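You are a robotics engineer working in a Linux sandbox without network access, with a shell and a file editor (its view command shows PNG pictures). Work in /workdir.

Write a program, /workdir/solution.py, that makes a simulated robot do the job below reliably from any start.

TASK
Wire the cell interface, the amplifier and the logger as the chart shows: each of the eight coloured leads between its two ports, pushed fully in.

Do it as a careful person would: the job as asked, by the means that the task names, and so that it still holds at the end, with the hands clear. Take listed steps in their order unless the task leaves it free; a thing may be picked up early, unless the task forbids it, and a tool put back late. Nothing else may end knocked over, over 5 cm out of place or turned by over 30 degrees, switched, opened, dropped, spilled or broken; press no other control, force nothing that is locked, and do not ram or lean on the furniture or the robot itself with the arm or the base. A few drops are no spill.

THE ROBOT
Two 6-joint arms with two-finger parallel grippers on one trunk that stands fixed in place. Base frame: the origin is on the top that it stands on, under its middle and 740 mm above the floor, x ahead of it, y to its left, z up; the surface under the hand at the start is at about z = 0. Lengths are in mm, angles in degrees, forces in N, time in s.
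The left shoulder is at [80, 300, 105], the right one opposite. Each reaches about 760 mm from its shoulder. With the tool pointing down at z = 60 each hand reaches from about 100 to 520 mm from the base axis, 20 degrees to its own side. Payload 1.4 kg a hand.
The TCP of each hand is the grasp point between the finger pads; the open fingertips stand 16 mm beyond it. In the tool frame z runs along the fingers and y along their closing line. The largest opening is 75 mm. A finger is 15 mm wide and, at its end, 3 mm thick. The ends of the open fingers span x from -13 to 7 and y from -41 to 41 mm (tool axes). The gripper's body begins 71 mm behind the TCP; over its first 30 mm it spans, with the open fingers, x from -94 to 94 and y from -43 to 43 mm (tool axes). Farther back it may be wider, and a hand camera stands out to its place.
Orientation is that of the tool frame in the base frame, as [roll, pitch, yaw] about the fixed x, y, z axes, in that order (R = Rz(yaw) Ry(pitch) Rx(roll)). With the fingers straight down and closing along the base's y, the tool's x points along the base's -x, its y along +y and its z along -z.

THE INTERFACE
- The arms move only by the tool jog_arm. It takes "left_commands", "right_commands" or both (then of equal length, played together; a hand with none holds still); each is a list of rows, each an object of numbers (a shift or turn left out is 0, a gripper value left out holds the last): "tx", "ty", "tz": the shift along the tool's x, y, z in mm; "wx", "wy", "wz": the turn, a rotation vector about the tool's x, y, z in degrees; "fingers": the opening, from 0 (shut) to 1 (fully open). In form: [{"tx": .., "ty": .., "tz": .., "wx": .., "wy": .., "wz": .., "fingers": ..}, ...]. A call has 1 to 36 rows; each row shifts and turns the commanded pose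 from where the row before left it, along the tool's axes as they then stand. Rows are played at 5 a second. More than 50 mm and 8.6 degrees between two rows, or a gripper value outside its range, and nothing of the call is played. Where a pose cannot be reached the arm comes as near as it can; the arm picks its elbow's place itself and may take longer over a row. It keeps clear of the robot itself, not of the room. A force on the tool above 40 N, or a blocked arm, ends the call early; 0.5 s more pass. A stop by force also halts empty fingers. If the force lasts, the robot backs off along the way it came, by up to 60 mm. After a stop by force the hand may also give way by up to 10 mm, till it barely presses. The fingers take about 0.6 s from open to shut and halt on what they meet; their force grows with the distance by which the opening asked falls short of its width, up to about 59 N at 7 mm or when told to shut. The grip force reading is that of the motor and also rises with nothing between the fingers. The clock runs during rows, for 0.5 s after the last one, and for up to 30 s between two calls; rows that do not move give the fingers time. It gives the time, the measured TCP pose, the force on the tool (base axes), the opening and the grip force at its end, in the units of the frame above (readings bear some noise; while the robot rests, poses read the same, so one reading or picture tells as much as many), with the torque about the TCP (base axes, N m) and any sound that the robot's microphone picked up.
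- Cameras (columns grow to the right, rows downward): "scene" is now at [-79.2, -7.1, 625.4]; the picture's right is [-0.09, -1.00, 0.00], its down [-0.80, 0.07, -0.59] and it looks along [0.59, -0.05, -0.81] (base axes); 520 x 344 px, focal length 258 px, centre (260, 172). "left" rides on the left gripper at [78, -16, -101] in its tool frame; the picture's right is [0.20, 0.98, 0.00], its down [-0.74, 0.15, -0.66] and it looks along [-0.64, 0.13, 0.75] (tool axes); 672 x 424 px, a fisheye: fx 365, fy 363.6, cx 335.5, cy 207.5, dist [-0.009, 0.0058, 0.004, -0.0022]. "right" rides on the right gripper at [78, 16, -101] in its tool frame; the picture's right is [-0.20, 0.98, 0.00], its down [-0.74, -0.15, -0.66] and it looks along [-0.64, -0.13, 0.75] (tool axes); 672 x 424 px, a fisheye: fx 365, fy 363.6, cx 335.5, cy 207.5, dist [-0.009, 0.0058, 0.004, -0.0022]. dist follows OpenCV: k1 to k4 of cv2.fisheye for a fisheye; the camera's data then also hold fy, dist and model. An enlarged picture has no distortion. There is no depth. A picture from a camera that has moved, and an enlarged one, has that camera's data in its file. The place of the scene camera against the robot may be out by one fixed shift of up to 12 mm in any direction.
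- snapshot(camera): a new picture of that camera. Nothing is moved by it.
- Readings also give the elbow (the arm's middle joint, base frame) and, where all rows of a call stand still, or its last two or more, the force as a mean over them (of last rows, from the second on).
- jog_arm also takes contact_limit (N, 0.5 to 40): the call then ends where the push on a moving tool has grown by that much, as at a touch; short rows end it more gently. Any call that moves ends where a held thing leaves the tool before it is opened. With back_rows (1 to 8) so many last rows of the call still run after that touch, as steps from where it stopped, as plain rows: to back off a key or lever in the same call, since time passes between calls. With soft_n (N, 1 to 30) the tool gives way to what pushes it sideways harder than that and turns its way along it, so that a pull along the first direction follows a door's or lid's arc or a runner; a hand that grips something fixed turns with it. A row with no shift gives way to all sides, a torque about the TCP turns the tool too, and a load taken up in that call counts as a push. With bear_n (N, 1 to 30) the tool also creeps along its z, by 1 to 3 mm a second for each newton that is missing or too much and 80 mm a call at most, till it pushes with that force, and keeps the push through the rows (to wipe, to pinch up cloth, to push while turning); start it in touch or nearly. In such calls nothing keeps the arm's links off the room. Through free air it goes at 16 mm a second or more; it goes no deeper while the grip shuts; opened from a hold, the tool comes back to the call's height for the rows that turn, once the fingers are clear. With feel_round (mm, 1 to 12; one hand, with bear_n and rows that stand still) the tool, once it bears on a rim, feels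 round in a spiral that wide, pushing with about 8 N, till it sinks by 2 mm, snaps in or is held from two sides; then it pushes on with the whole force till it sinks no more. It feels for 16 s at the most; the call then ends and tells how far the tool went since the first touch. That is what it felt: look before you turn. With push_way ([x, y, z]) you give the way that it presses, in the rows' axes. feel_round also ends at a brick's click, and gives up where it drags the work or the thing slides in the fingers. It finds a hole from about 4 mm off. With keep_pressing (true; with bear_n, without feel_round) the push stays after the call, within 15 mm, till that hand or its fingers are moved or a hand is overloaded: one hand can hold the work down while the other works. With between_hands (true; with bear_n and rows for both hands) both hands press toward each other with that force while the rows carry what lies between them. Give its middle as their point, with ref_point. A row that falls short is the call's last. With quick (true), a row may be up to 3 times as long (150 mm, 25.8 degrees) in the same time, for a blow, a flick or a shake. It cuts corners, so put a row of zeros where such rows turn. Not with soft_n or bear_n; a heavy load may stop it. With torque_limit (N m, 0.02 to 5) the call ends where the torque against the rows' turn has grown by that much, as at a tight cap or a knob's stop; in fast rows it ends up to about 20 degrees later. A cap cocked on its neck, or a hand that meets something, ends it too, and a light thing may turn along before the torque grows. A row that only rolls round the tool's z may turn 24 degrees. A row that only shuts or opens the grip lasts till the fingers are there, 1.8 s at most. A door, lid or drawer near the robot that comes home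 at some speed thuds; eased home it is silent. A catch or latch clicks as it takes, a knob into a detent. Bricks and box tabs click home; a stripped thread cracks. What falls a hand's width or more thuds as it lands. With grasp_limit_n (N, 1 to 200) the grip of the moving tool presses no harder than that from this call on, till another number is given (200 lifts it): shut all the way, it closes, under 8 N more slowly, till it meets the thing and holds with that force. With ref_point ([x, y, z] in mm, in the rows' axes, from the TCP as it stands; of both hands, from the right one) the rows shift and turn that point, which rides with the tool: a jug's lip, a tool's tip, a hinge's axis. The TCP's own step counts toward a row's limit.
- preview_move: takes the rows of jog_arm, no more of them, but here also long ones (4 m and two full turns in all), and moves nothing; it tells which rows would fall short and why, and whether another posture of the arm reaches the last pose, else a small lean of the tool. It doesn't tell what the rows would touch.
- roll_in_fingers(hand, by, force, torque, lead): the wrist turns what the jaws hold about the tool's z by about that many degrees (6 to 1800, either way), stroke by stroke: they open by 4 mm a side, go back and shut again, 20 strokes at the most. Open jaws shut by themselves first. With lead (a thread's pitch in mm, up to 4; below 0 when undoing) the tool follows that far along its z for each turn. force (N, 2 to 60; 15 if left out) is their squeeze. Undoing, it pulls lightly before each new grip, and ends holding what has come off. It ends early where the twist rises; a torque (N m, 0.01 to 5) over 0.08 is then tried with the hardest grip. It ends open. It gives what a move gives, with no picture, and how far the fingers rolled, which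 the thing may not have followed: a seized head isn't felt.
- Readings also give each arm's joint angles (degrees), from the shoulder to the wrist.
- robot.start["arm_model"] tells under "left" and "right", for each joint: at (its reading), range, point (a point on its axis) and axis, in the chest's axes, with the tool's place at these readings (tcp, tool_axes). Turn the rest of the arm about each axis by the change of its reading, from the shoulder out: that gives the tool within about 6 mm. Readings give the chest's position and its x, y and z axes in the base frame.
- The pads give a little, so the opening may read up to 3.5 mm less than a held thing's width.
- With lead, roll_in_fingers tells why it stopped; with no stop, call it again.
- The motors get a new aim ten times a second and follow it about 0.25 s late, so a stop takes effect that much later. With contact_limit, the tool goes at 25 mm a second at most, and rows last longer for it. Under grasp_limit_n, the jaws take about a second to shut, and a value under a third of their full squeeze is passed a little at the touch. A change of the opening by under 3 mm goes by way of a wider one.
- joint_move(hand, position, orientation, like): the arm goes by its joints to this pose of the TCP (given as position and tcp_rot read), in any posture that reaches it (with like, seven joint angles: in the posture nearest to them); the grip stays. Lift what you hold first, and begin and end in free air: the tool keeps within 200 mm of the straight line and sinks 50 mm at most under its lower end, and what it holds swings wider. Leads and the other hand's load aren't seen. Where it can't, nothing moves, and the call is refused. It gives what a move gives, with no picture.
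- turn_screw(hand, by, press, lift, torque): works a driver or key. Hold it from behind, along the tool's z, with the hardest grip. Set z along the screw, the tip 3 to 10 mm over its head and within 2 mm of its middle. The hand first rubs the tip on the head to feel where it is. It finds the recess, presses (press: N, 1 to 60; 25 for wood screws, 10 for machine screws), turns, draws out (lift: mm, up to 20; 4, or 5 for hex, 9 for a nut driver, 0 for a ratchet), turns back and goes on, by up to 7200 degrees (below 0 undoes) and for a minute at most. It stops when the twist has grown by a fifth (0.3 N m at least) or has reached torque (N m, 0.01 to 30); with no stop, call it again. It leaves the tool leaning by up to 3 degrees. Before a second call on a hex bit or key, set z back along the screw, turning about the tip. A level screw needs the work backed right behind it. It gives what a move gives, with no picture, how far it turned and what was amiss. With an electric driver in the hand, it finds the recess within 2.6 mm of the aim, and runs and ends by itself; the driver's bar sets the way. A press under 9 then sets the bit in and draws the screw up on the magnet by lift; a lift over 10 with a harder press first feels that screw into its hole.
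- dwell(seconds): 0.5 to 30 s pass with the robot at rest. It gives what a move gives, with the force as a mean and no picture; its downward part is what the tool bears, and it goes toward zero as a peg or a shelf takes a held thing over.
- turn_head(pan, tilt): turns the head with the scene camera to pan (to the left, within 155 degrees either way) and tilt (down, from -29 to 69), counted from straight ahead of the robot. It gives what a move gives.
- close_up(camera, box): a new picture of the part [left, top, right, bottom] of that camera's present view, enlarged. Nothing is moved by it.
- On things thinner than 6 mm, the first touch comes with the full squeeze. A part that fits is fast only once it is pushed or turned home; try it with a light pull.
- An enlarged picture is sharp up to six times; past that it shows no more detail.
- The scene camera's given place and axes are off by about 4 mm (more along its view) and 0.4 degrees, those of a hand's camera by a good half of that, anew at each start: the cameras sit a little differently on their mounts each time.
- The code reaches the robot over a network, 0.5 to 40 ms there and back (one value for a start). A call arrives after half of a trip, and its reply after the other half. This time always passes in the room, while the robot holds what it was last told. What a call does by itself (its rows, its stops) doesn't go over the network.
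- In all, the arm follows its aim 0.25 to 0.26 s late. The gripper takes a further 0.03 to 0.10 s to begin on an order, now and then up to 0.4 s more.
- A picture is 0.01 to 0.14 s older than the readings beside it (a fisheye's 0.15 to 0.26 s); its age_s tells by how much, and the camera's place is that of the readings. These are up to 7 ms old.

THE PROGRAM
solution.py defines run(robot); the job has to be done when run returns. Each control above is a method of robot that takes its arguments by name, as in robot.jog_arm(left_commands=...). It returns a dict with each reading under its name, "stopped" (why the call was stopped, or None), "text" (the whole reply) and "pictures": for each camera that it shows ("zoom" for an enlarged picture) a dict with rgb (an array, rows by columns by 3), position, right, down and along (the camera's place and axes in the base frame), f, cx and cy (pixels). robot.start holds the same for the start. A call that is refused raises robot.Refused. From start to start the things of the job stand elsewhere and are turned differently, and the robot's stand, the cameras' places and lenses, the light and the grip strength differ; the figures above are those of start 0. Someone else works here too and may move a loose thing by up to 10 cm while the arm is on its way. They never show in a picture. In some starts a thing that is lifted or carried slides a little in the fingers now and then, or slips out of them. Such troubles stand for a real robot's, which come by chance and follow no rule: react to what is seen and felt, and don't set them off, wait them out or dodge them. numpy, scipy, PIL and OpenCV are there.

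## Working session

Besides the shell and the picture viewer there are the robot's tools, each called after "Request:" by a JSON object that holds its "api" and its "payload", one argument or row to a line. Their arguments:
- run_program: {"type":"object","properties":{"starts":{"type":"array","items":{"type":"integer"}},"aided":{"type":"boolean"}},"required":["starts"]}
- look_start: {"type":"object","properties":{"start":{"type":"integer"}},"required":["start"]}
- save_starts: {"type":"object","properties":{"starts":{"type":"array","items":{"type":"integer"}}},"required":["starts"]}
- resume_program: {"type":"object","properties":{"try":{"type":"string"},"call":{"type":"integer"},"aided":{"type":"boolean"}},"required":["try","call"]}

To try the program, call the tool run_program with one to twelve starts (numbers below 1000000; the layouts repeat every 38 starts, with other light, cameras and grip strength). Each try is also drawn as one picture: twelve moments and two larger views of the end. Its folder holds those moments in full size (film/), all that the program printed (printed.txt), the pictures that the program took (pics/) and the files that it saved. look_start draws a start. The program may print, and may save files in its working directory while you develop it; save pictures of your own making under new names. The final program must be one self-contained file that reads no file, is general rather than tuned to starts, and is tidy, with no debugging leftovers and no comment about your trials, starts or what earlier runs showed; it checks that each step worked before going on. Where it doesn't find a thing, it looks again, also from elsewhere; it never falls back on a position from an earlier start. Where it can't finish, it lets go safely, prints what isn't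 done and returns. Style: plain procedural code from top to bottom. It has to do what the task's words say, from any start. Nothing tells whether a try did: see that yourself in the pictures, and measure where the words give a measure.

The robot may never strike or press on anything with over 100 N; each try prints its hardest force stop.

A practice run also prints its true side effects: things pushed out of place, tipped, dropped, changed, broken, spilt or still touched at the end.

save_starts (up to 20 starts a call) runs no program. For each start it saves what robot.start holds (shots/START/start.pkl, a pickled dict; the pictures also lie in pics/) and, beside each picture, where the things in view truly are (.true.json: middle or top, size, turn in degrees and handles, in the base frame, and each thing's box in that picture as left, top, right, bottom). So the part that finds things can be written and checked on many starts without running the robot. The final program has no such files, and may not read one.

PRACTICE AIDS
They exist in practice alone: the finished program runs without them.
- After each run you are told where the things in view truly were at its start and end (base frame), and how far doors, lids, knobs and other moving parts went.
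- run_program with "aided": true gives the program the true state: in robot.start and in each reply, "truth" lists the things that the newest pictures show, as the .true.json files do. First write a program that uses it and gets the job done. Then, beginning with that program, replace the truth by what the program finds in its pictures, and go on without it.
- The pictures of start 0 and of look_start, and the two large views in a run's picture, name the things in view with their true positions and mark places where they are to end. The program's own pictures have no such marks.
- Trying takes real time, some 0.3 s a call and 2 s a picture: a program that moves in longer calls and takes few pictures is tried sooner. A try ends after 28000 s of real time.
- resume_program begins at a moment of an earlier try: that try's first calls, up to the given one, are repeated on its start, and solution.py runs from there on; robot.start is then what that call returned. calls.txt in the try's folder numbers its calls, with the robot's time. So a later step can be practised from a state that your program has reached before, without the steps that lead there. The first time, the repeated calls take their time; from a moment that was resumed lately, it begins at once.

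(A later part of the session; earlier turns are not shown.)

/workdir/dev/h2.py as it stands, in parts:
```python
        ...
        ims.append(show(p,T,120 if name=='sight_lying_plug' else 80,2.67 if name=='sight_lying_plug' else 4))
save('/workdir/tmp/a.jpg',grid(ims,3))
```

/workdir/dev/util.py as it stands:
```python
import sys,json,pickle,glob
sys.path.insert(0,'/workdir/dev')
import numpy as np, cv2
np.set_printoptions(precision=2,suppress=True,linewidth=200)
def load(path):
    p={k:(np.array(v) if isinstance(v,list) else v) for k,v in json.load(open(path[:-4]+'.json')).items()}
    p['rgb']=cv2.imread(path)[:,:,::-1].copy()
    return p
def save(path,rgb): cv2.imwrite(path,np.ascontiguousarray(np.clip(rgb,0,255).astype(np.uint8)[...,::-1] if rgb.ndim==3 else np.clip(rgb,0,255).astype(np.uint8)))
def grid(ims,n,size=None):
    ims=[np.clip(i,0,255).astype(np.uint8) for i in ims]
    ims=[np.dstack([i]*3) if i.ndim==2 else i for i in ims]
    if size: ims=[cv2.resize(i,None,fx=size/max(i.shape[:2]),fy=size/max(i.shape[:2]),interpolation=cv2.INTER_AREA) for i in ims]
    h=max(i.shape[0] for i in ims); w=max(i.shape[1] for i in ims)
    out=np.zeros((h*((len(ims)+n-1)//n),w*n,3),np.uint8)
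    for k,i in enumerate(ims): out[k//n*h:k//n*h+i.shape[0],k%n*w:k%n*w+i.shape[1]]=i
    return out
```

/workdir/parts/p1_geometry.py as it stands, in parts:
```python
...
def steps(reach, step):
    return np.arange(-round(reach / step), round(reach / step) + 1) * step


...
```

```bash
cd /workdir; sed -n '/-> s9 /,$p' runs/017_start0/log.txt | cut -c1-250; sed -n '/-> s4 /,/-> s5/p' runs/017_start15/log.txt | grep -v '== step' | cut -c1-150;  sed -n '/-> s4 /,$p' runs/017_start6/log.txt | cut -c1-210 | grep -v PRESS; cat > dev/tops.py <<'EOF'
# usage: tops.py run cols y0 y1 steps...
import sys,glob,cv2
sys.path.insert(0,'/workdir/dev')
from util import *
d,n,y0,y1=sys.argv[1],int(sys.argv[2]),int(sys.argv[3]),int(sys.argv[4])
ims=[]
for s in sys.argv[5:]:
    im=cv2.imread(glob.glob(d+'/d*_s%02d_top.jpg'%int(s))[0])[40:,780-y1:780-y0,::-1].copy()
    cv2.putText(im,'s'+s,(5,25),0,0.9,(255,255,0),2); ims.append(im)
g=grid(ims,n); k=min(1,1600/g.shape[1])
save('/workdir/tmp/a.jpg',cv2.resize(g,None,fx=k,fy=k,interpolation=cv2.INTER_AREA))
EOF
python dev/tops.py runs/017_start6 2 -650 400 2 4 5 6 7 8 9 10
```

```text
[267 t314]    -> s9 orange [ 261. -280.] -90 left grasp 0 42 cost 18 port (0, 1) via [] cpu 1.3
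[269 t322]   lying off [ 3.5  2.7 -0.1 -0.4 -0.2 -0.3] score 0.52
[272 t329]   shut 12.9 off [-0.6 -0.5 -0.8] z 6.9
[274 t337] >>> orange lead: the left arm fell short
[276 t340] HEARD thud
[286 t344] >>> stopped: enough
[286 t344] >>> not done: orange, yellow, green, purple, white
[286 t344] end; real 456 s, cpu 64 s boxes [ 371.2  241.6    7.3  406.2   19.8    1.1  408.8 -265.2    1.3]
[101 t121]    -> s4 orange [ 295. -538.] -90 right grasp 0 42 cost 626 port (0, 1) via [] cpu 4.7
[103 t131]   lying off [ 1.1  0.8  0.8 -0.7 -0.5 -0.6] score 0.74
[106 t136]   shut 12.8 off [ 0.9 -1.2 -0.7] z 7.8
[111 t150]   port (0, 1) off [ 1.1 -0.3  5.8  1.1  0.4 -0.2] share 1.00
[111 t150]   tip [-17.5  -1.9   1.9] rot [-1.8  1.  -0.1] slip [ 0.4 -1.  -0.4  1.5] sh 0.64 1.00
[113 t152]   tip [-3.1 -1.6 -0.8] rot [-0.3  0.3  0.2] slip [ 0.4 -0.2 -0.1  0.2] sh 0.67 1.00
[115 t153]   tip [-3.2 -0.2 -0.2] rot [-0.6  0.8  0.2] slip [-1.   0.1  0.3  0.6] sh 0.68 1.00
[116 t155]   PRESS 8 3  read [ 5.5 -1.2 -1.1] [-0.1  0.4 -0.1] F [-4.5  0.3  0.1]
[117 t155]   tip [ 3.4 -0.1 -1.3] rot [-0.3  0.6  0.2] slip [-0.1  0.   0.   0.1] sh 0.69 1.00
[118 t158]   PRESS -10 -2  read [-14.9   0.4  -3.3] [-0.4  1.1  0.6] F [-1.3 -3.  -1.2]
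[119 t158]   tip [-10.3  -2.5  -2.4] rot [-0.2  0.4  0.1] slip [ 1.3 -0.1 -0.3 -0.7] sh 0.71 1.00
[121 t159]   tip [-3.4 -1.6  0.3] rot [ 0.4 -0.2 -0.2] slip [-0.1 -0.   0.  -0. ] sh 0.69 1.00
[123 t161]   tip [-2.7 -0.9  0.5] rot [ 0.2 -0.  -0.2] slip [-0.2  0.   0.1  0.1] sh 0.67 1.00
[124 t161] FEEL stopped in row 2 (right hand): it sank and bears again, or is held from two sides; the com
[125 t166]   tip [13.   0.  -1.2] rot [-1.5  1.9  1.4] slip [-0.1  0.   0.  -0.1] sh 0.68 1.00
[126 t168]   PRESS 11 7  read [14.3 -1.  -0.4] [ 0.3 -0.3 -0.3] F [-4.3  4.5  5. ]
[127 t169]   PRESS 11 10  read [15.  -1.7 -0.8] [-0.  -0.4 -0.7] F [-12.1  -6.    2.4]
[128 t170]   PRESS 11 13  read [16.1 -2.  -1. ] [ 0.1 -0.6 -0.7] F [-11.    3.3   9.7]
[129 t171]   PRESS 11 16  read [16.5 -2.4 -1.6] [-0.  -0.6 -0.9] F [-13.5   2.3  13.3]
[130 t172]   PRESS 11 19  read [17.2 -3.2 -2. ] [-0.2 -0.6 -1. ] F [-17.6   1.9  16. ]
[131 t173]   PRESS 11 22  read [18.1 -3.7 -2.7] [-0.2 -0.6 -1.1] F [-24.3  -1.2  16.5]
[132 t174]   PRESS 11 0  read [13.1  0.5 -0.2] [ 0.3 -0.1 -0.1] F [-3.6 -6.6 -2. ]
[133 t176]   PRESS -10 -2  read [-2.4  1.4  0.3] [ 0.1 -1.4 -0.1] F [ 6.  -0.1 -4.9]
[134 t176]   tip [0.4 3.3 1.8] rot [ 0.5 -0.6 -0.1] slip [-1.5  0.2  0.3  0.7] sh 0.72 0.44
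[138 t180]   port (0, 1) off [-6.7 -2.9  1.3 -1.5  0.   0.5] share 0.60
[138 t180]   seated (0, 1) depth 13.03 score 0.43 [-0.3  0.1  0.4 -1.9  0.8]
[148 t185]    -> s5 orange [ 218. -187.] -102 left grasp 0 42 cost 10 port (1, 0) via [] cpu 0.8
[103 t127]    -> s4 red [379. 298.] 90 left grasp 180 42 cost 703 MOVE to [220. 250.] 90 cpu 10.6
[105 t143]   lying off [ 0.2  0.4 -1.3  0.9  0.1 -0.2] score 0.72
[108 t149]   shut 12.8 off [-0.1  0.6 -0.8] z 5.7
[124 t164] == step 5 seated 2 plugs blu(396,-506,-87|1.77) blu(387,-147,93|1.76) gre(286,84,-156|1.48) gre(374,-100,-114|1.45) bla(447,-7,180|1.77) bla(353,-344,-111|1.72) red(220,256,114|1.81) red(380,-54,-81|
[124 t164]    -> s5 blue [ 396. -506.] -87 right grasp 0 4 cost 698 MOVE to [ 270. -400.] -60 cpu 11.4
[126 t180]   lying off [ 0.2 -0.8 -2.2 -0.7 -0.5 -1.7] score 0.73
[129 t185]   shut 13.0 off [-0.1 -1.5 -0.4] z 4.8
[145 t199] == step 6 seated 2 plugs gre(374,-102,-111|1.40) gre(288,84,24|1.39) bla(447,-7,180|1.76) bla(352,-344,-111|1.72) red(220,256,114|1.81) red(381,-54,-84|1.58) blu(263,-406,-72|1.86) blu(394,-126,54|1.
[145 t199]    -> s6 black [ 352. -344.] -111 right grasp 0 4 cost 794 MOVE to [ 270. -250.] -30 cpu 19.1
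[147 t224]   lying off [ 0.4 -0.3 -1.5 -0.1 -0.7 -2.5] score 0.71
[150 t230]   shut 13.0 off [ 1.  -0.2 -0.8] z 5.5
[166 t244] == step 7 seated 2 plugs gre(372,-100,-117|1.34) gre(427,-6,90|1.32) red(220,256,114|1.81) red(381,-53,-87|1.57) bla(448,-7,-177|1.75) bla(278,-296,-87|1.65) blu(262,-407,-75|1.90) blu(386,-118,30|1.
[166 t244]    -> s7 blue [ 386. -118.] 30 right grasp 0 42 cost 757 port (1, 5) via [] cpu 10.1
[168 t259]   lying off [ 0.4 -0.9 -1.1  0.1  0.2  1.5] score 0.67
[170 t261] STOP stopped in row 5 (right hand): the force on the tool changed by as much as was asked; the commanded pose now l
[171 t263] STOP stopped in row 3 (right hand): the force on the tool changed by as much as was asked; the commanded pose now l
[171 t264]   shut 24.9 off [-7.4 -2.6 -5.3] z 5.9
[171 t264] >>> blue lead: something is under the fingers
[182 t269] == step 8 seated 2 plugs gre(427,-8,90|1.32) gre(372,-101,-117|1.31) red(220,256,114|1.81) red(380,-53,-84|1.53) bla(447,-6,-177|1.74) bla(278,-297,-87|1.67) pur(189,-17,-99|1.88) pur(246,334,81|1.85
[182 t269]    -> s8 black [ 278. -297.] -87 right grasp 0 22 cost 843 MOVE to [ 270. -250.] -30 cpu 12.0
[184 t286]   lying off [-1.3 -0.5  0.1  9.5  0.3 -0.3] score 0.65
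[187 t293]   shut 13.0 off [-0.3  0.1  0.6] z 7.1
[203 t307] == step 9 seated 2 plugs gre(287,84,-153|1.43) gre(372,-100,-117|1.39) red(220,256,114|1.81) red(380,-54,-84|1.56) bla(449,-7,177|1.69) bla(280,-284,-81|1.65) pur(189,-18,-99|1.89) pur(246,334,81|1.8
[203 t307]    -> s9 purple [189. -18.] -99 left grasp 0 42 cost 855 port (0, 5) via [] cpu 9.5
[205 t321]   lying off [ 0.2  1.5  2.1 -0.5 -0.5 -0.3] score 0.69
[208 t327]   shut 12.8 off [ 0.2 -0.2 -0.6] z 9.1
[212 t334]   port (0, 5) off [ 1.4  0.1 -0.2  0.  -0.1  0.3] share 0.97
[212 t334]   tip [-19.1   0.4  12.1] rot [-0.6  1.2 -0.4] slip [-0.3 -0.4 -0.   0.7] sh 0.63 0.97
[214 t336]   tip [-4.9  0.6 -1.6] rot [-0.   1.  -0.1] slip [ 1.4  0.3 -0.8  1. ] sh 0.64 1.00
[216 t337]   tip [-2.7  1.2 -1.2] rot [-0.1  0.8  0.1] slip [0.3 0.  0.  0.5] sh 0.67 1.00
[218 t339]   tip [ 5.2  0.2 -1.2] rot [ 1.1 -0.2 -0.3] slip [-0.1 -0.   0.  -0. ] sh 0.67 1.00
[227 t349]   tip [ 5.6 -0.2 -1.1] rot [-0.1 -2.1  2.3] slip [ 0.8  0.1 -0.2 -0.5] sh 0.74 1.00
[231 t354]   port (0, 5) off [-9.6  1.5 -0.7  0.2  0.4 -3. ] share 0.95
[231 t354]   seated (0, 5) depth 6.99 score 0.63 [ 0.1  0.2 -0.1 -0.1 -0.3]
[241 t358] >>> stopped: enough
[241 t358] >>> not done: red, yellow, green, blue, purple, white, black
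[241 t358] end; real 455 s, cpu 116 s boxes [ 387.3  186.7    1.6  413.3  -38.7   -0.1  411.6 -324.5   -0.1]
```

View /workdir/tmp/a.jpg

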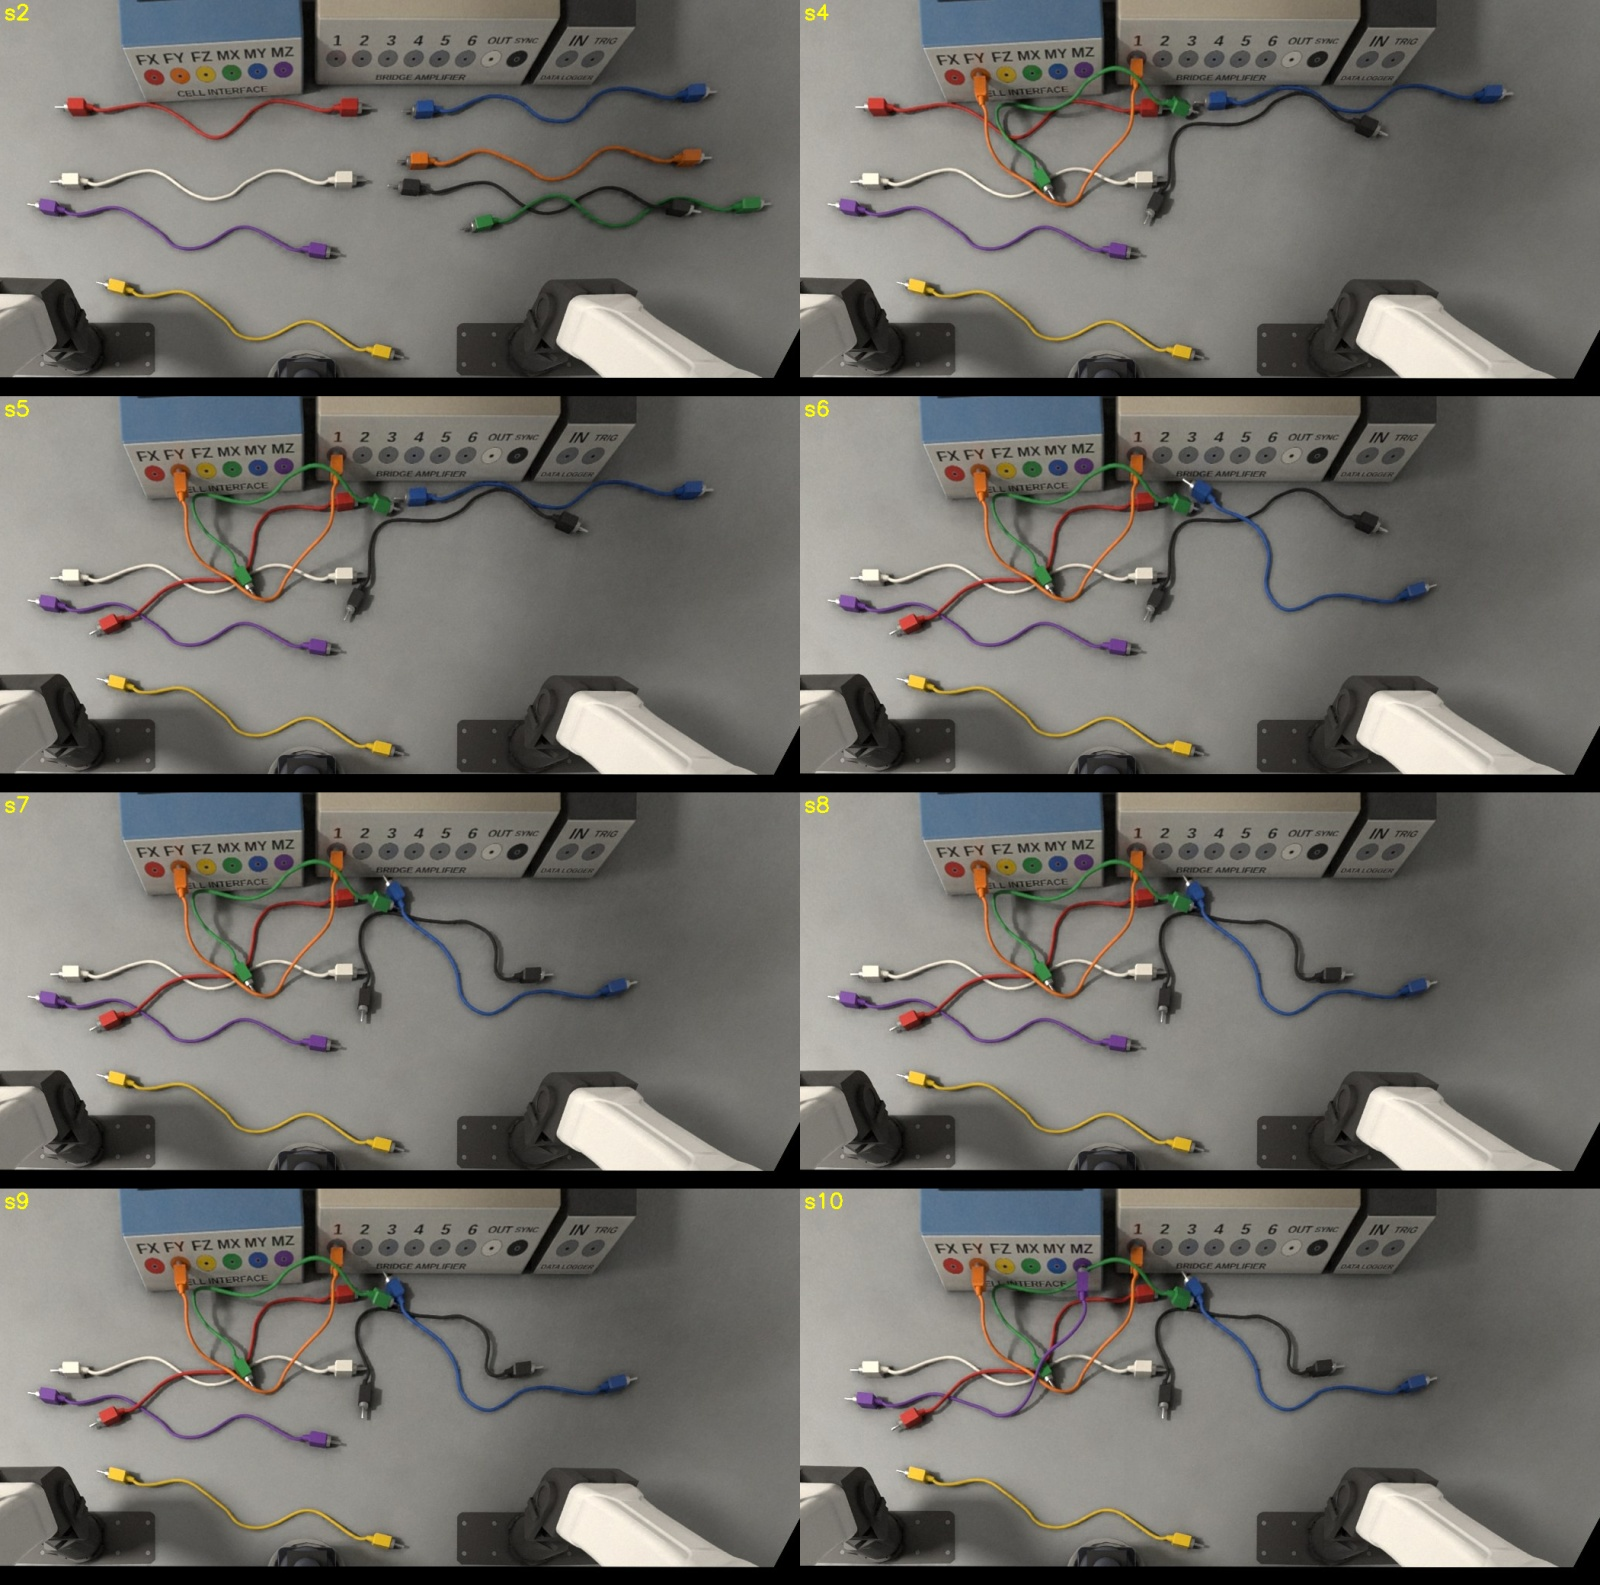

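```bash
cd /workdir; sed -n '272,278p' runs/017_start0/calls.txt | cut -c1-260; ls runs/017_start0/film; python - <<'EOF'
import sys,glob,cv2
sys.path.insert(0,'/workdir/dev')
from util import *
d='runs/017_start0'
ims=[cv2.imread(glob.glob(d+'/d*_s%02d_top.jpg'%s)[0])[40:,380:1380,::-1] for s in (9,10)]
f=sorted(glob.glob(d+'/d*_pick.jpg'))[-1]
ims.append(cv2.imread(f)[...,::-1]); ims.append(cv2.imread(sorted(glob.glob(d+'/film/*'))[-3])[...,::-1])
save('tmp/a.jpg',grid(ims,2,750))
EOF
```

```text
272 329.2 s jog_arm
273 330.7 s jog_arm
274 336.7 s jog_arm
275 339.6 s jog_arm
276 341.0 s jog_arm
277 344.5 s jog_arm
278 344.5 s snapshot
00_0s.png
01_23s.png
02_53s.png
03_75s.png
04_97s.png
05_121s.png
06_148s.png
07_179s.png
08_210s.png
09_255s.png
10_314s.png
11_345s.png
```

View /workdir/tmp/a.jpg

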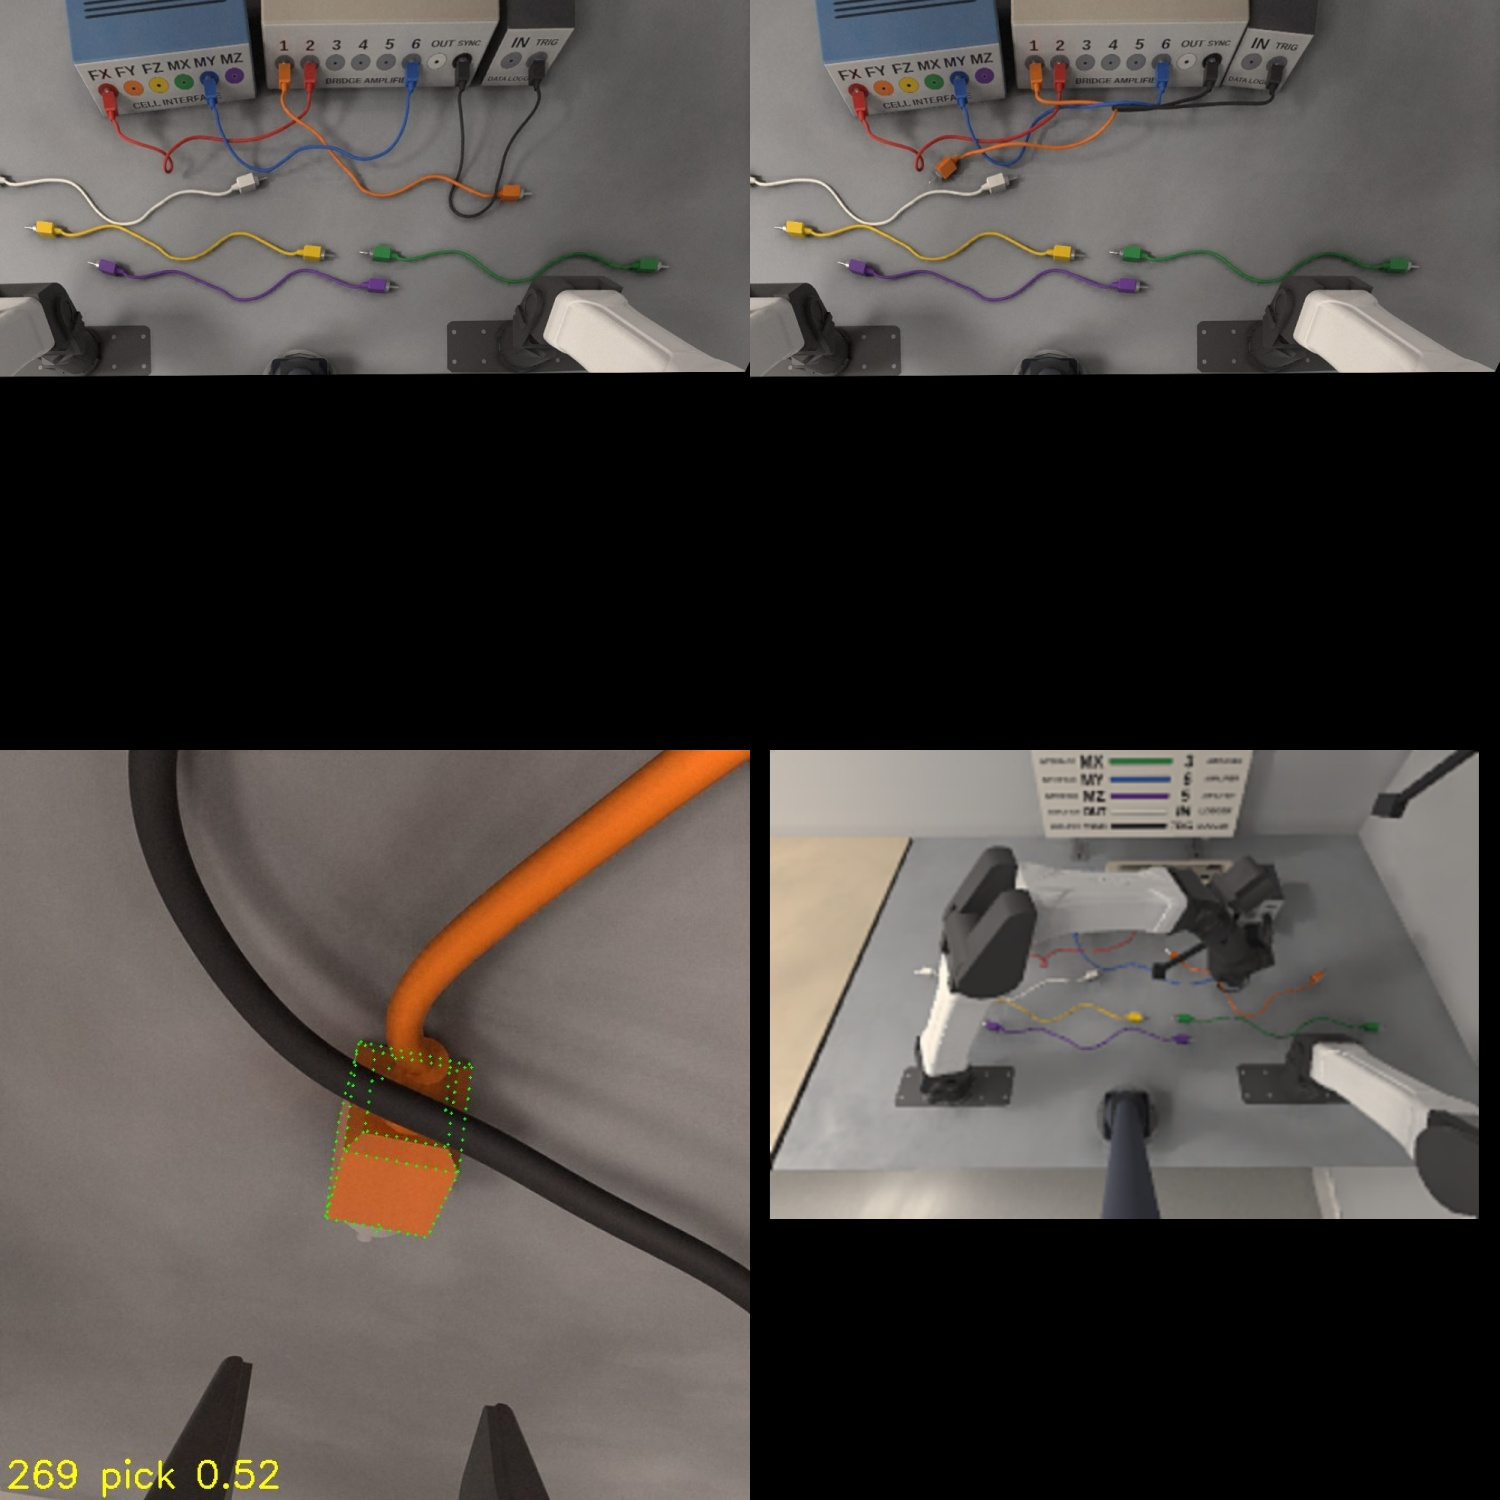

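```bash
cd /workdir; wc -l parts/*.py dev/*.py; cat parts/p1_geometry.py
```

```text
   156 parts/p1_geometry.py
   182 parts/p2_edges.py
   318 parts/p3_belief.py
   165 parts/p4_motion.py
   219 parts/p5_handling.py
   251 parts/p6_plan.py
    22 dev/data.py
   138 dev/debug.py
    22 dev/dry.py
    14 dev/e1.py
    30 dev/e2.py
    22 dev/e3.py
    24 dev/e4.py
    43 dev/e5.py
    36 dev/e6.py
    45 dev/e7.py
    17 dev/e8.py
    59 dev/exp_common.py
    69 dev/fit0.py
    11 dev/h1.py
    14 dev/h2.py
    39 dev/h3.py
    22 dev/h4.py
    13 dev/h5.py
    20 dev/k1.py
    26 dev/k2.py
    65 dev/kin.py
    29 dev/mkresume.py
    13 dev/pushes.py
     9 dev/sheet.py
    10 dev/showlog.py
     7 dev/sub.py
    35 dev/t_cal.py
    25 dev/t_dim.py
    40 dev/t_pitch.py
    53 dev/t_plug.py
    32 dev/t_pol.py
    50 dev/t_rack.py
    25 dev/t_rad.py
    11 dev/tops.py
    17 dev/util.py
    21 dev/v.py
    24 dev/v2.py
    96 dev/vis0.py
  2539 total
from collections import Counter
from contextlib import suppress
from types import SimpleNamespace

import cv2
import numpy as np
from scipy.spatial.transform import Rotation

# Lengths are in mm, angles in degrees, poses are 4x4 matrices.

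# The chart: the two ports of each lead, as (box, place counted from the left).
INTERFACE, AMPLIFIER, LOGGER = 0, 1, 2
CHART = {
    'red': [(INTERFACE, 0), (AMPLIFIER, 1)],      # FX - 2
    'orange': [(INTERFACE, 1), (AMPLIFIER, 0)],   # FY - 1
    'yellow': [(INTERFACE, 2), (AMPLIFIER, 3)],   # FZ - 4
    'green': [(INTERFACE, 3), (AMPLIFIER, 2)],    # MX - 3
    'blue': [(INTERFACE, 4), (AMPLIFIER, 5)],     # MY - 6
    'purple': [(INTERFACE, 5), (AMPLIFIER, 4)],   # MZ - 5
    'white': [(AMPLIFIER, 6), (LOGGER, 0)],       # OUT - IN
    'black': [(AMPLIFIER, 7), (LOGGER, 1)],       # SYNC - TRIG
}

HUES = {'red': 33, 'orange': 56, 'yellow': 78, 'green': 162, 'blue': 249, 'purple': 306}

# A box's frame sits in its first port, with x into the box and z up.
PORTS, BOX_HEIGHT, BOX_DEPTH = (6, 8, 2), (84, 94, 84), 125
PITCH, PORT_Z, DISC, PANEL_RIM = 32.0, 41.0, 12.07, 25.0

# A plug's frame sits in the middle of its square body, with x toward the pin.
HALF, TIP, COLLAR, TAIL, CABLE = 7.0, 29.7, 16.0, -21.0, 335.0

# The arms. Joint angles are counted alike for both, from the base to the wrist.
SIDE = {'left': 1, 'right': -1}
UPPER_ARM, FOREARM, FOREARM_BEND, WRIST = 264.0, 252.24, 13.76, 74.0
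WRIST_TO_TCP = np.array([44.2, 0.0, 166.7])
JOINT_LOW = np.array([-140, -84, 12, -84, -82, -114.0])
JOINT_HIGH = np.array([140, 110, 168, 84, 82, 114.0])
STIFFNESS = np.array([225, 225, 300, 15, 13, 13]) * 1000.0   # of the soft joints, in N mm a radian
PARKED = np.array([0, -38, 100, 13, 0, 0.0])
FULL_OPENING = 75.0
LEAN = 42   # with this lean the fingers clear a panel and the camera clears the table


class Trouble(Exception):
    """A step did not work; the hand withdraws and the scene is looked at anew."""


# ---------------------------------------------------------------- geometry

def turn(x=0.0, y=0.0, z=0.0):
    """Rotation matrix of a rotation vector."""
    return cv2.Rodrigues(np.radians([x, y, z]))[0]


def pose(rotation=np.eye(3), place=(0, 0, 0)):
    T = np.eye(4)
    T[:3, :3], T[:3, 3] = rotation, place
    return T


def inverse(T):
    return pose(T[:3, :3].T, -T[:3, :3].T @ T[:3, 3])


def apply(T, points):
    return np.asarray(points) @ T[:3, :3].T + T[:3, 3]


def from_vector(v):
    return pose(turn(*v[3:]), v[:3])


def to_vector(T):
    return np.r_[T[:3, 3], Rotation.from_matrix(T[:3, :3]).as_rotvec(degrees=True)]


def shifted(T, shift):
    return pose(T[:3, :3], T[:3, 3] + shift)


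def level_pose(place, heading):
    return pose(turn(z=heading), place)


def heading_of(T):
    return np.degrees(np.arctan2(T[1, 0], T[0, 0]))


def tool_pose(place, heading, lean):
    """Fingers down, their tips leaning forward along the heading, the camera behind."""
    return pose(turn(z=heading) @ turn(y=180 - lean), place)


def links(hand, q):
    """Shoulder, elbow, end of the forearm, wrist point, and the pose of the tool."""
    angles = np.radians([q[1], q[1] + q[2] - FOREARM_BEND, q[1] + q[2] + q[3]])
    lengths = np.array([UPPER_ARM, FOREARM, WRIST])
    out = np.cumsum(np.r_[20, lengths * np.sin(angles)])
    up = np.cumsum(np.r_[105, lengths * np.cos(angles)])
    swing = turn(z=q[0])
    points = np.c_[out, 0 * out, up] @ swing.T + [60, 300 * SIDE[hand], 0]
    R = swing @ turn(y=q[1] + q[2] + q[3]) @ turn(x=q[4]) @ turn(z=q[5])
    return points, pose(R, points[3] + R @ WRIST_TO_TCP)


def forward(hand, q):
    return links(hand, q)[1]


def jacobian(hand, q, point):
    """How a point of the tool moves with each joint, in mm a radian."""
    points, T = links(hand, q)
    across = turn(z=q[0])[:, 1]
    axes = np.array([[0, 0, 1], across, across, across, T[:3, :3] @ turn(z=-q[5])[:, 0], T[:3, 2]])
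    return np.cross(axes, apply(T, point) - np.array([[60, 300 * SIDE[hand], 0], *points, points[3]])).T


def joints_for(hand, T):
    """Joint angles for a tool pose; the elbow is straight where the pose is too far off."""
    w = T[:3, 3] - T[:3, :3] @ WRIST_TO_TCP - [60, 300 * SIDE[hand], 105]
    swing = np.degrees(np.arctan2(w[1], w[0]))
    M = turn(z=-swing) @ T[:3, :3]
    pitch = np.arctan2(M[0, 2], M[2, 2]) % (2 * np.pi)
    out, up = np.hypot(w[0], w[1]) - 20 - WRIST * np.sin(pitch), w[2] - WRIST * np.cos(pitch)
    bend = np.arccos(np.clip((out ** 2 + up ** 2 - UPPER_ARM ** 2 - FOREARM ** 2)
                             / (2 * UPPER_ARM * FOREARM), -1, 1))
    shoulder = np.degrees(np.arctan2(out, up)
                          - np.arctan2(FOREARM * np.sin(bend), UPPER_ARM + FOREARM * np.cos(bend)))
    elbow = np.degrees(bend) + FOREARM_BEND
    return np.array([swing, shoulder, elbow, np.degrees(pitch) - shoulder - elbow,
                     np.degrees(np.arcsin(np.clip(-M[1, 2], -1, 1))),
                     np.degrees(np.arctan2(M[1, 0], M[1, 1]))])


def read_pose(reply, hand):
    return pose(Rotation.from_euler('xyz', reply[hand + '_tcp_rot'], degrees=True).as_matrix(),
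                reply[hand + '_position'])


def grid_of(*axes):
    return np.stack(np.meshgrid(*axes, indexing='ij'), -1).astype(float)


def points_of(*axes):
    return grid_of(*axes).reshape(-1, len(axes))


def steps(reach, step):
    return np.arange(-round(reach / step), round(reach / step) + 1) * step


def box_span(box):
    """The lowest and the highest corner of a box, in its frame."""
    return np.array([[0, -PANEL_RIM - PITCH * (PORTS[box] - 1), -PORT_Z],
                     [BOX_DEPTH, PANEL_RIM, BOX_HEIGHT[box] - PORT_Z]])
```

```bash
cd /workdir; cat parts/p2_edges.py
```

```text
# ---------------------------------------------------------------- matching shapes to pictures

def given_pose(picture):
    return pose(np.array([picture['right'], picture['down'], picture['along']]).T, picture['position'])


def pixels(picture, points):
    """Where points show in an undistorted picture, whose camera stands at picture['pose']."""
    local = apply(inverse(picture['pose']), points)
    return local[..., :2] / np.maximum(local[..., 2:], 1.0) * picture['f'] + [picture['cx'], picture['cy']]


def sample(image, at):
    at = np.asarray(at, np.float32)
    return cv2.remap(image, at[..., 0], at[..., 1], cv2.INTER_LINEAR)


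def crop(picture, point, half):
    left, top = np.maximum(pixels(picture, point) - half, 0).astype(int)
    return dict(picture, rgb=picture['rgb'][top:top + 2 * half, left:left + 2 * half],
                cx=picture['cx'] - left, cy=picture['cy'] - top)


def silhouettes(picture, solids):
    """1 where the picture shows one of the convex solids, each given by its corners."""
    mask = np.zeros(picture['rgb'].shape[:2], np.uint8)
    for corners in solids:
        cv2.fillConvexPoly(mask, cv2.convexHull(pixels(picture, corners).clip(-9999, 9999).astype(np.int32)), 1)
    return mask


def logarithm(picture, blur):
    return cv2.GaussianBlur(np.log(picture['rgb'].astype(np.float32) + 8), (0, 0), blur)


def edge_field(picture, blur, crisp=False):
    """The way across the edge at each pixel, as a vector at twice its angle; short if it is faint.

    With crisp, smooth shading does not count as an edge.
    """
    (gx, gy), (wx, wy) = [[cv2.Sobel(image, -1, k, 1 - k) / 8 for k in (1, 0)]
                          for image in (logarithm(picture, blur), logarithm(picture, 2.5 * blur))]
    field = np.dstack([(gx * gx - gy * gy).sum(2), (2 * gx * gy).sum(2)])
    field /= np.linalg.norm(field, axis=2, keepdims=True) + (0.03 / blur) ** 2
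    if crisp:
        field *= np.clip(2 - 2 * (gx * wx + gy * wy).sum(2) / ((gx * gx + gy * gy).sum(2) + 1e-9), 0, 1)[..., None]
    return field


def normals_in(picture, points, tangents):
    along = pixels(picture, points + 0.1 * tangents) - pixels(picture, points)
    along /= np.linalg.norm(along, axis=-1, keepdims=True) + 1e-9
    return np.stack([along[..., 1], -along[..., 0]], -1)


def edge_scores(picture, field, T, outline, shifts):
    """How well an outline at the pose T lies on the picture's edges, for each of the shifts."""
    points, tangents = apply(T, outline[0]), outline[1] @ T[:3, :3].T
    across = normals_in(picture, points + shifts.mean(0), tangents)
    wanted = np.c_[across[:, 0] ** 2 - across[:, 1] ** 2, 2 * across[:, 0] * across[:, 1]]
    found = sample(field, pixels(picture, points + shifts[:, None]))
    return np.maximum(np.einsum('spk,pk->sp', found, wanted), 0).mean(1)


def fit_edges(picture, start, outline, reaches, give, dark=False):
    """Moves a pose till its outline lies on the edges. give: how far it may be off, in its own axes.

    With dark, only edges count that are darker on the inside.
    Returns the pose, the information that the picture holds about it, and the share of the outline found.
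    """
    image, (points, tangents) = logarithm(picture, 1.0), outline
    firmness, moved = np.diag(1 / np.square(give)), np.zeros(6)
    for reach in reaches:
        T = start @ from_vector(moved)
        at = pixels(picture, apply(T, points))
        across = normals_in(picture, apply(T, points), tangents @ T[:3, :3].T)
        offsets = steps(reach + 1, 0.5)
        lines = sample(image, at[:, None] + offsets[:, None] * across[:, None])
        rise, offsets = lines[:, 2:] - lines[:, :-2], offsets[2:-2]
        slope = np.linalg.norm(np.maximum(rise, 0) if dark else rise, axis=2)
        before, here, after = slope[:, :-2], slope[:, 1:-1], slope[:, 2:]
        peaks = np.sqrt(here) * ((here >= before) & (here >= after)) * np.exp(-(offsets / reach) ** 2)
        best = (np.arange(len(at)), peaks.argmax(1))
        bend = np.minimum(before[best] - 2 * here[best] + after[best], -1e-6)
        target = (at * across).sum(1) + offsets[best[1]] + 0.25 * (before[best] - after[best]) / bend
        inside = np.all((at > reach + 2) & (at < np.array(image.shape[1::-1]) - reach - 3), 1)
        seen = inside & (peaks[best] > 0) & (here[best] > 0.012)
        for _ in range(3):
            misses = np.array([(pixels(picture, apply(start @ from_vector(moved + nudge), points)) * across).sum(1)
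                               - target for nudge in np.r_[np.zeros((1, 6)), 0.01 * np.eye(6)]])
            miss, slopes = misses[0], (misses[1:] - misses[0]) / 0.01
            weight = 0.5 * seen / (1 + (miss / max(0.7, reach / 3)) ** 2) ** 2
            information = (slopes * weight) @ slopes.T
            moved -= np.linalg.solve(information + firmness, slopes @ (weight * miss) + firmness @ moved)
    return start @ from_vector(moved), information, np.mean(seen & (abs(miss) < 1)) / max(inside.mean(), 0.2)


def disc_outline(places, dots=40):
    """Points on the rims of the discs at these places in a row, and the rims' directions there."""
    angle = np.tile(np.arange(dots) * 2 * np.pi / dots, len(places))
    middle = -PITCH * np.repeat(places, dots)
    return (np.c_[0 * angle, middle + DISC * np.cos(angle), DISC * np.sin(angle)],
            np.c_[0 * angle, -np.sin(angle), np.cos(angle)])


def behind_body(points, eye):
    """Which points a plug's body hides from the eye; all in the plug's frame."""
    way = eye - points
    way /= np.linalg.norm(way, axis=1, keepdims=True)
    walls = (np.array([[[-10.5, -6.6, -6.6]], [[10.0, 6.6, 6.6]]]) - points) / (way + 1e-9)
    return walls.max(0).min(1) > np.maximum(walls.min(0).max(1), 0)


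def plug_outline(eye, spacing):
    """Points on the edges of a plug that show from the eye, and the edges' directions there."""
    profile = np.array([(-12, 0), (-12, 5), (-10, HALF), (10, HALF), (11.2, 5.8), (11.2, 0)])
    rise = np.diff(profile, axis=0)
    sides = [turn(x=90 * k) for k in range(4)]
    facing = [[(R.T @ eye - [x, 0, half]) @ [-dh, 0, dx] > 0 for (x, half), (dx, dh) in zip(profile, rise)]
              for R in sides]
    edges = []
    for k, R in enumerate(sides):
        for i, (x, half) in enumerate(profile[1:-1], 1):
            if facing[k][i - 1] or facing[k][i]:
                edges.append((R @ [x, -half, half], R @ [x, half, half]))
            if i < 4 and (facing[k][i] or facing[k - 1][i]):
                edges.append((R @ [x, half, half], R @ profile[i + 1, [0, 1, 1]]))
    aside = np.array([0, -eye[2], eye[1]]) / np.hypot(eye[1], eye[2])
    for x0, r0, x1, r1 in ((TAIL, 2.9, -12, 4.3), (11.2, 6, COLLAR, 6), (COLLAR, 1.75, TIP - 2, 1.75)):
        edges += [([x0, 0, 0] + sign * r0 * aside, [x1, 0, 0] + sign * r1 * aside) for sign in (1, -1)]
    points, tangents = [], []
    for a, b in edges:
        length = np.linalg.norm(b - a)
        count = round(length * np.linalg.norm(np.cross(b - a, eye)) / length / np.linalg.norm(eye) / spacing)
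        points += [a + (b - a) * (k + 0.5) / count for k in range(count)]
        tangents += [(b - a) / length] * count
    shown = ~behind_body(np.array(points), eye)
    return np.array(points)[shown], np.array(tangents)[shown]


def eye_of(picture, T):
    return apply(inverse(T), picture['pose'][:3, 3])


def colour_masks(rgb, ground):
    """For each lead, where a picture has its colour; ground is the colour of the bare table."""
    ratio = (rgb + np.float32(1)) / (ground + np.float32(1))
    red, green, blue = ratio[..., 0], ratio[..., 1], ratio[..., 2]
    a, b, light = 0.866 * (red - green), (red + green) / 2 - blue, ratio.max(2)
    hue, vivid = np.degrees(np.arctan2(b, a)), np.hypot(a, b) / light
    masks = {colour: (vivid > 0.28) & (abs((hue - middle + 180) % 360 - 180) < (11 if middle < 90 else 25))
             for colour, middle in HUES.items()}
    masks['white'] = (vivid < 0.22) & (light > 1.2)
    masks['black'] = (vivid < 0.3) & (light < 0.6)
    return masks


def colour_scores(picture, mask, T, shifts):
    """How well a plug at T fits a mask, for each shift: filled body and tail, bare pin and flanks."""
    body = points_of(steps(8, 4), steps(5, 5), steps(5, 5))
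    tail = points_of([-14, -17, -20, -23], [0], [0])
    pin = points_of([14, 17, 20, 23], [0], [0])
    flanks = points_of(steps(8, 4), [-10, 10], [-3, 3])
    scores = 0
    for points, weight in ((body, 1.0), (tail, 0.25), (pin, -0.25), (flanks, -0.3)):
        points = points if points is body else points[~behind_body(points, eye_of(picture, T))]
        if len(points):
            scores = scores + weight * sample(mask, pixels(picture, apply(T, points) + shifts[:, None])).mean(1)
    return scores


def search_plug(picture, field, mask, poses, shifts, spacing=2.0):
    """Each of the poses with its best shift, as (score, pose), the best first. mask may be None."""
    found = []
    for T in poses:
        scores = edge_scores(picture, field, T, plug_outline(eye_of(picture, T), spacing), shifts)
        if mask is not None:
            scores = scores + colour_scores(picture, mask, T, shifts)
        found.append((scores.max(), shifted(T, shifts[scores.argmax()])))
    return sorted(found, key=lambda pair: -pair[0])
```

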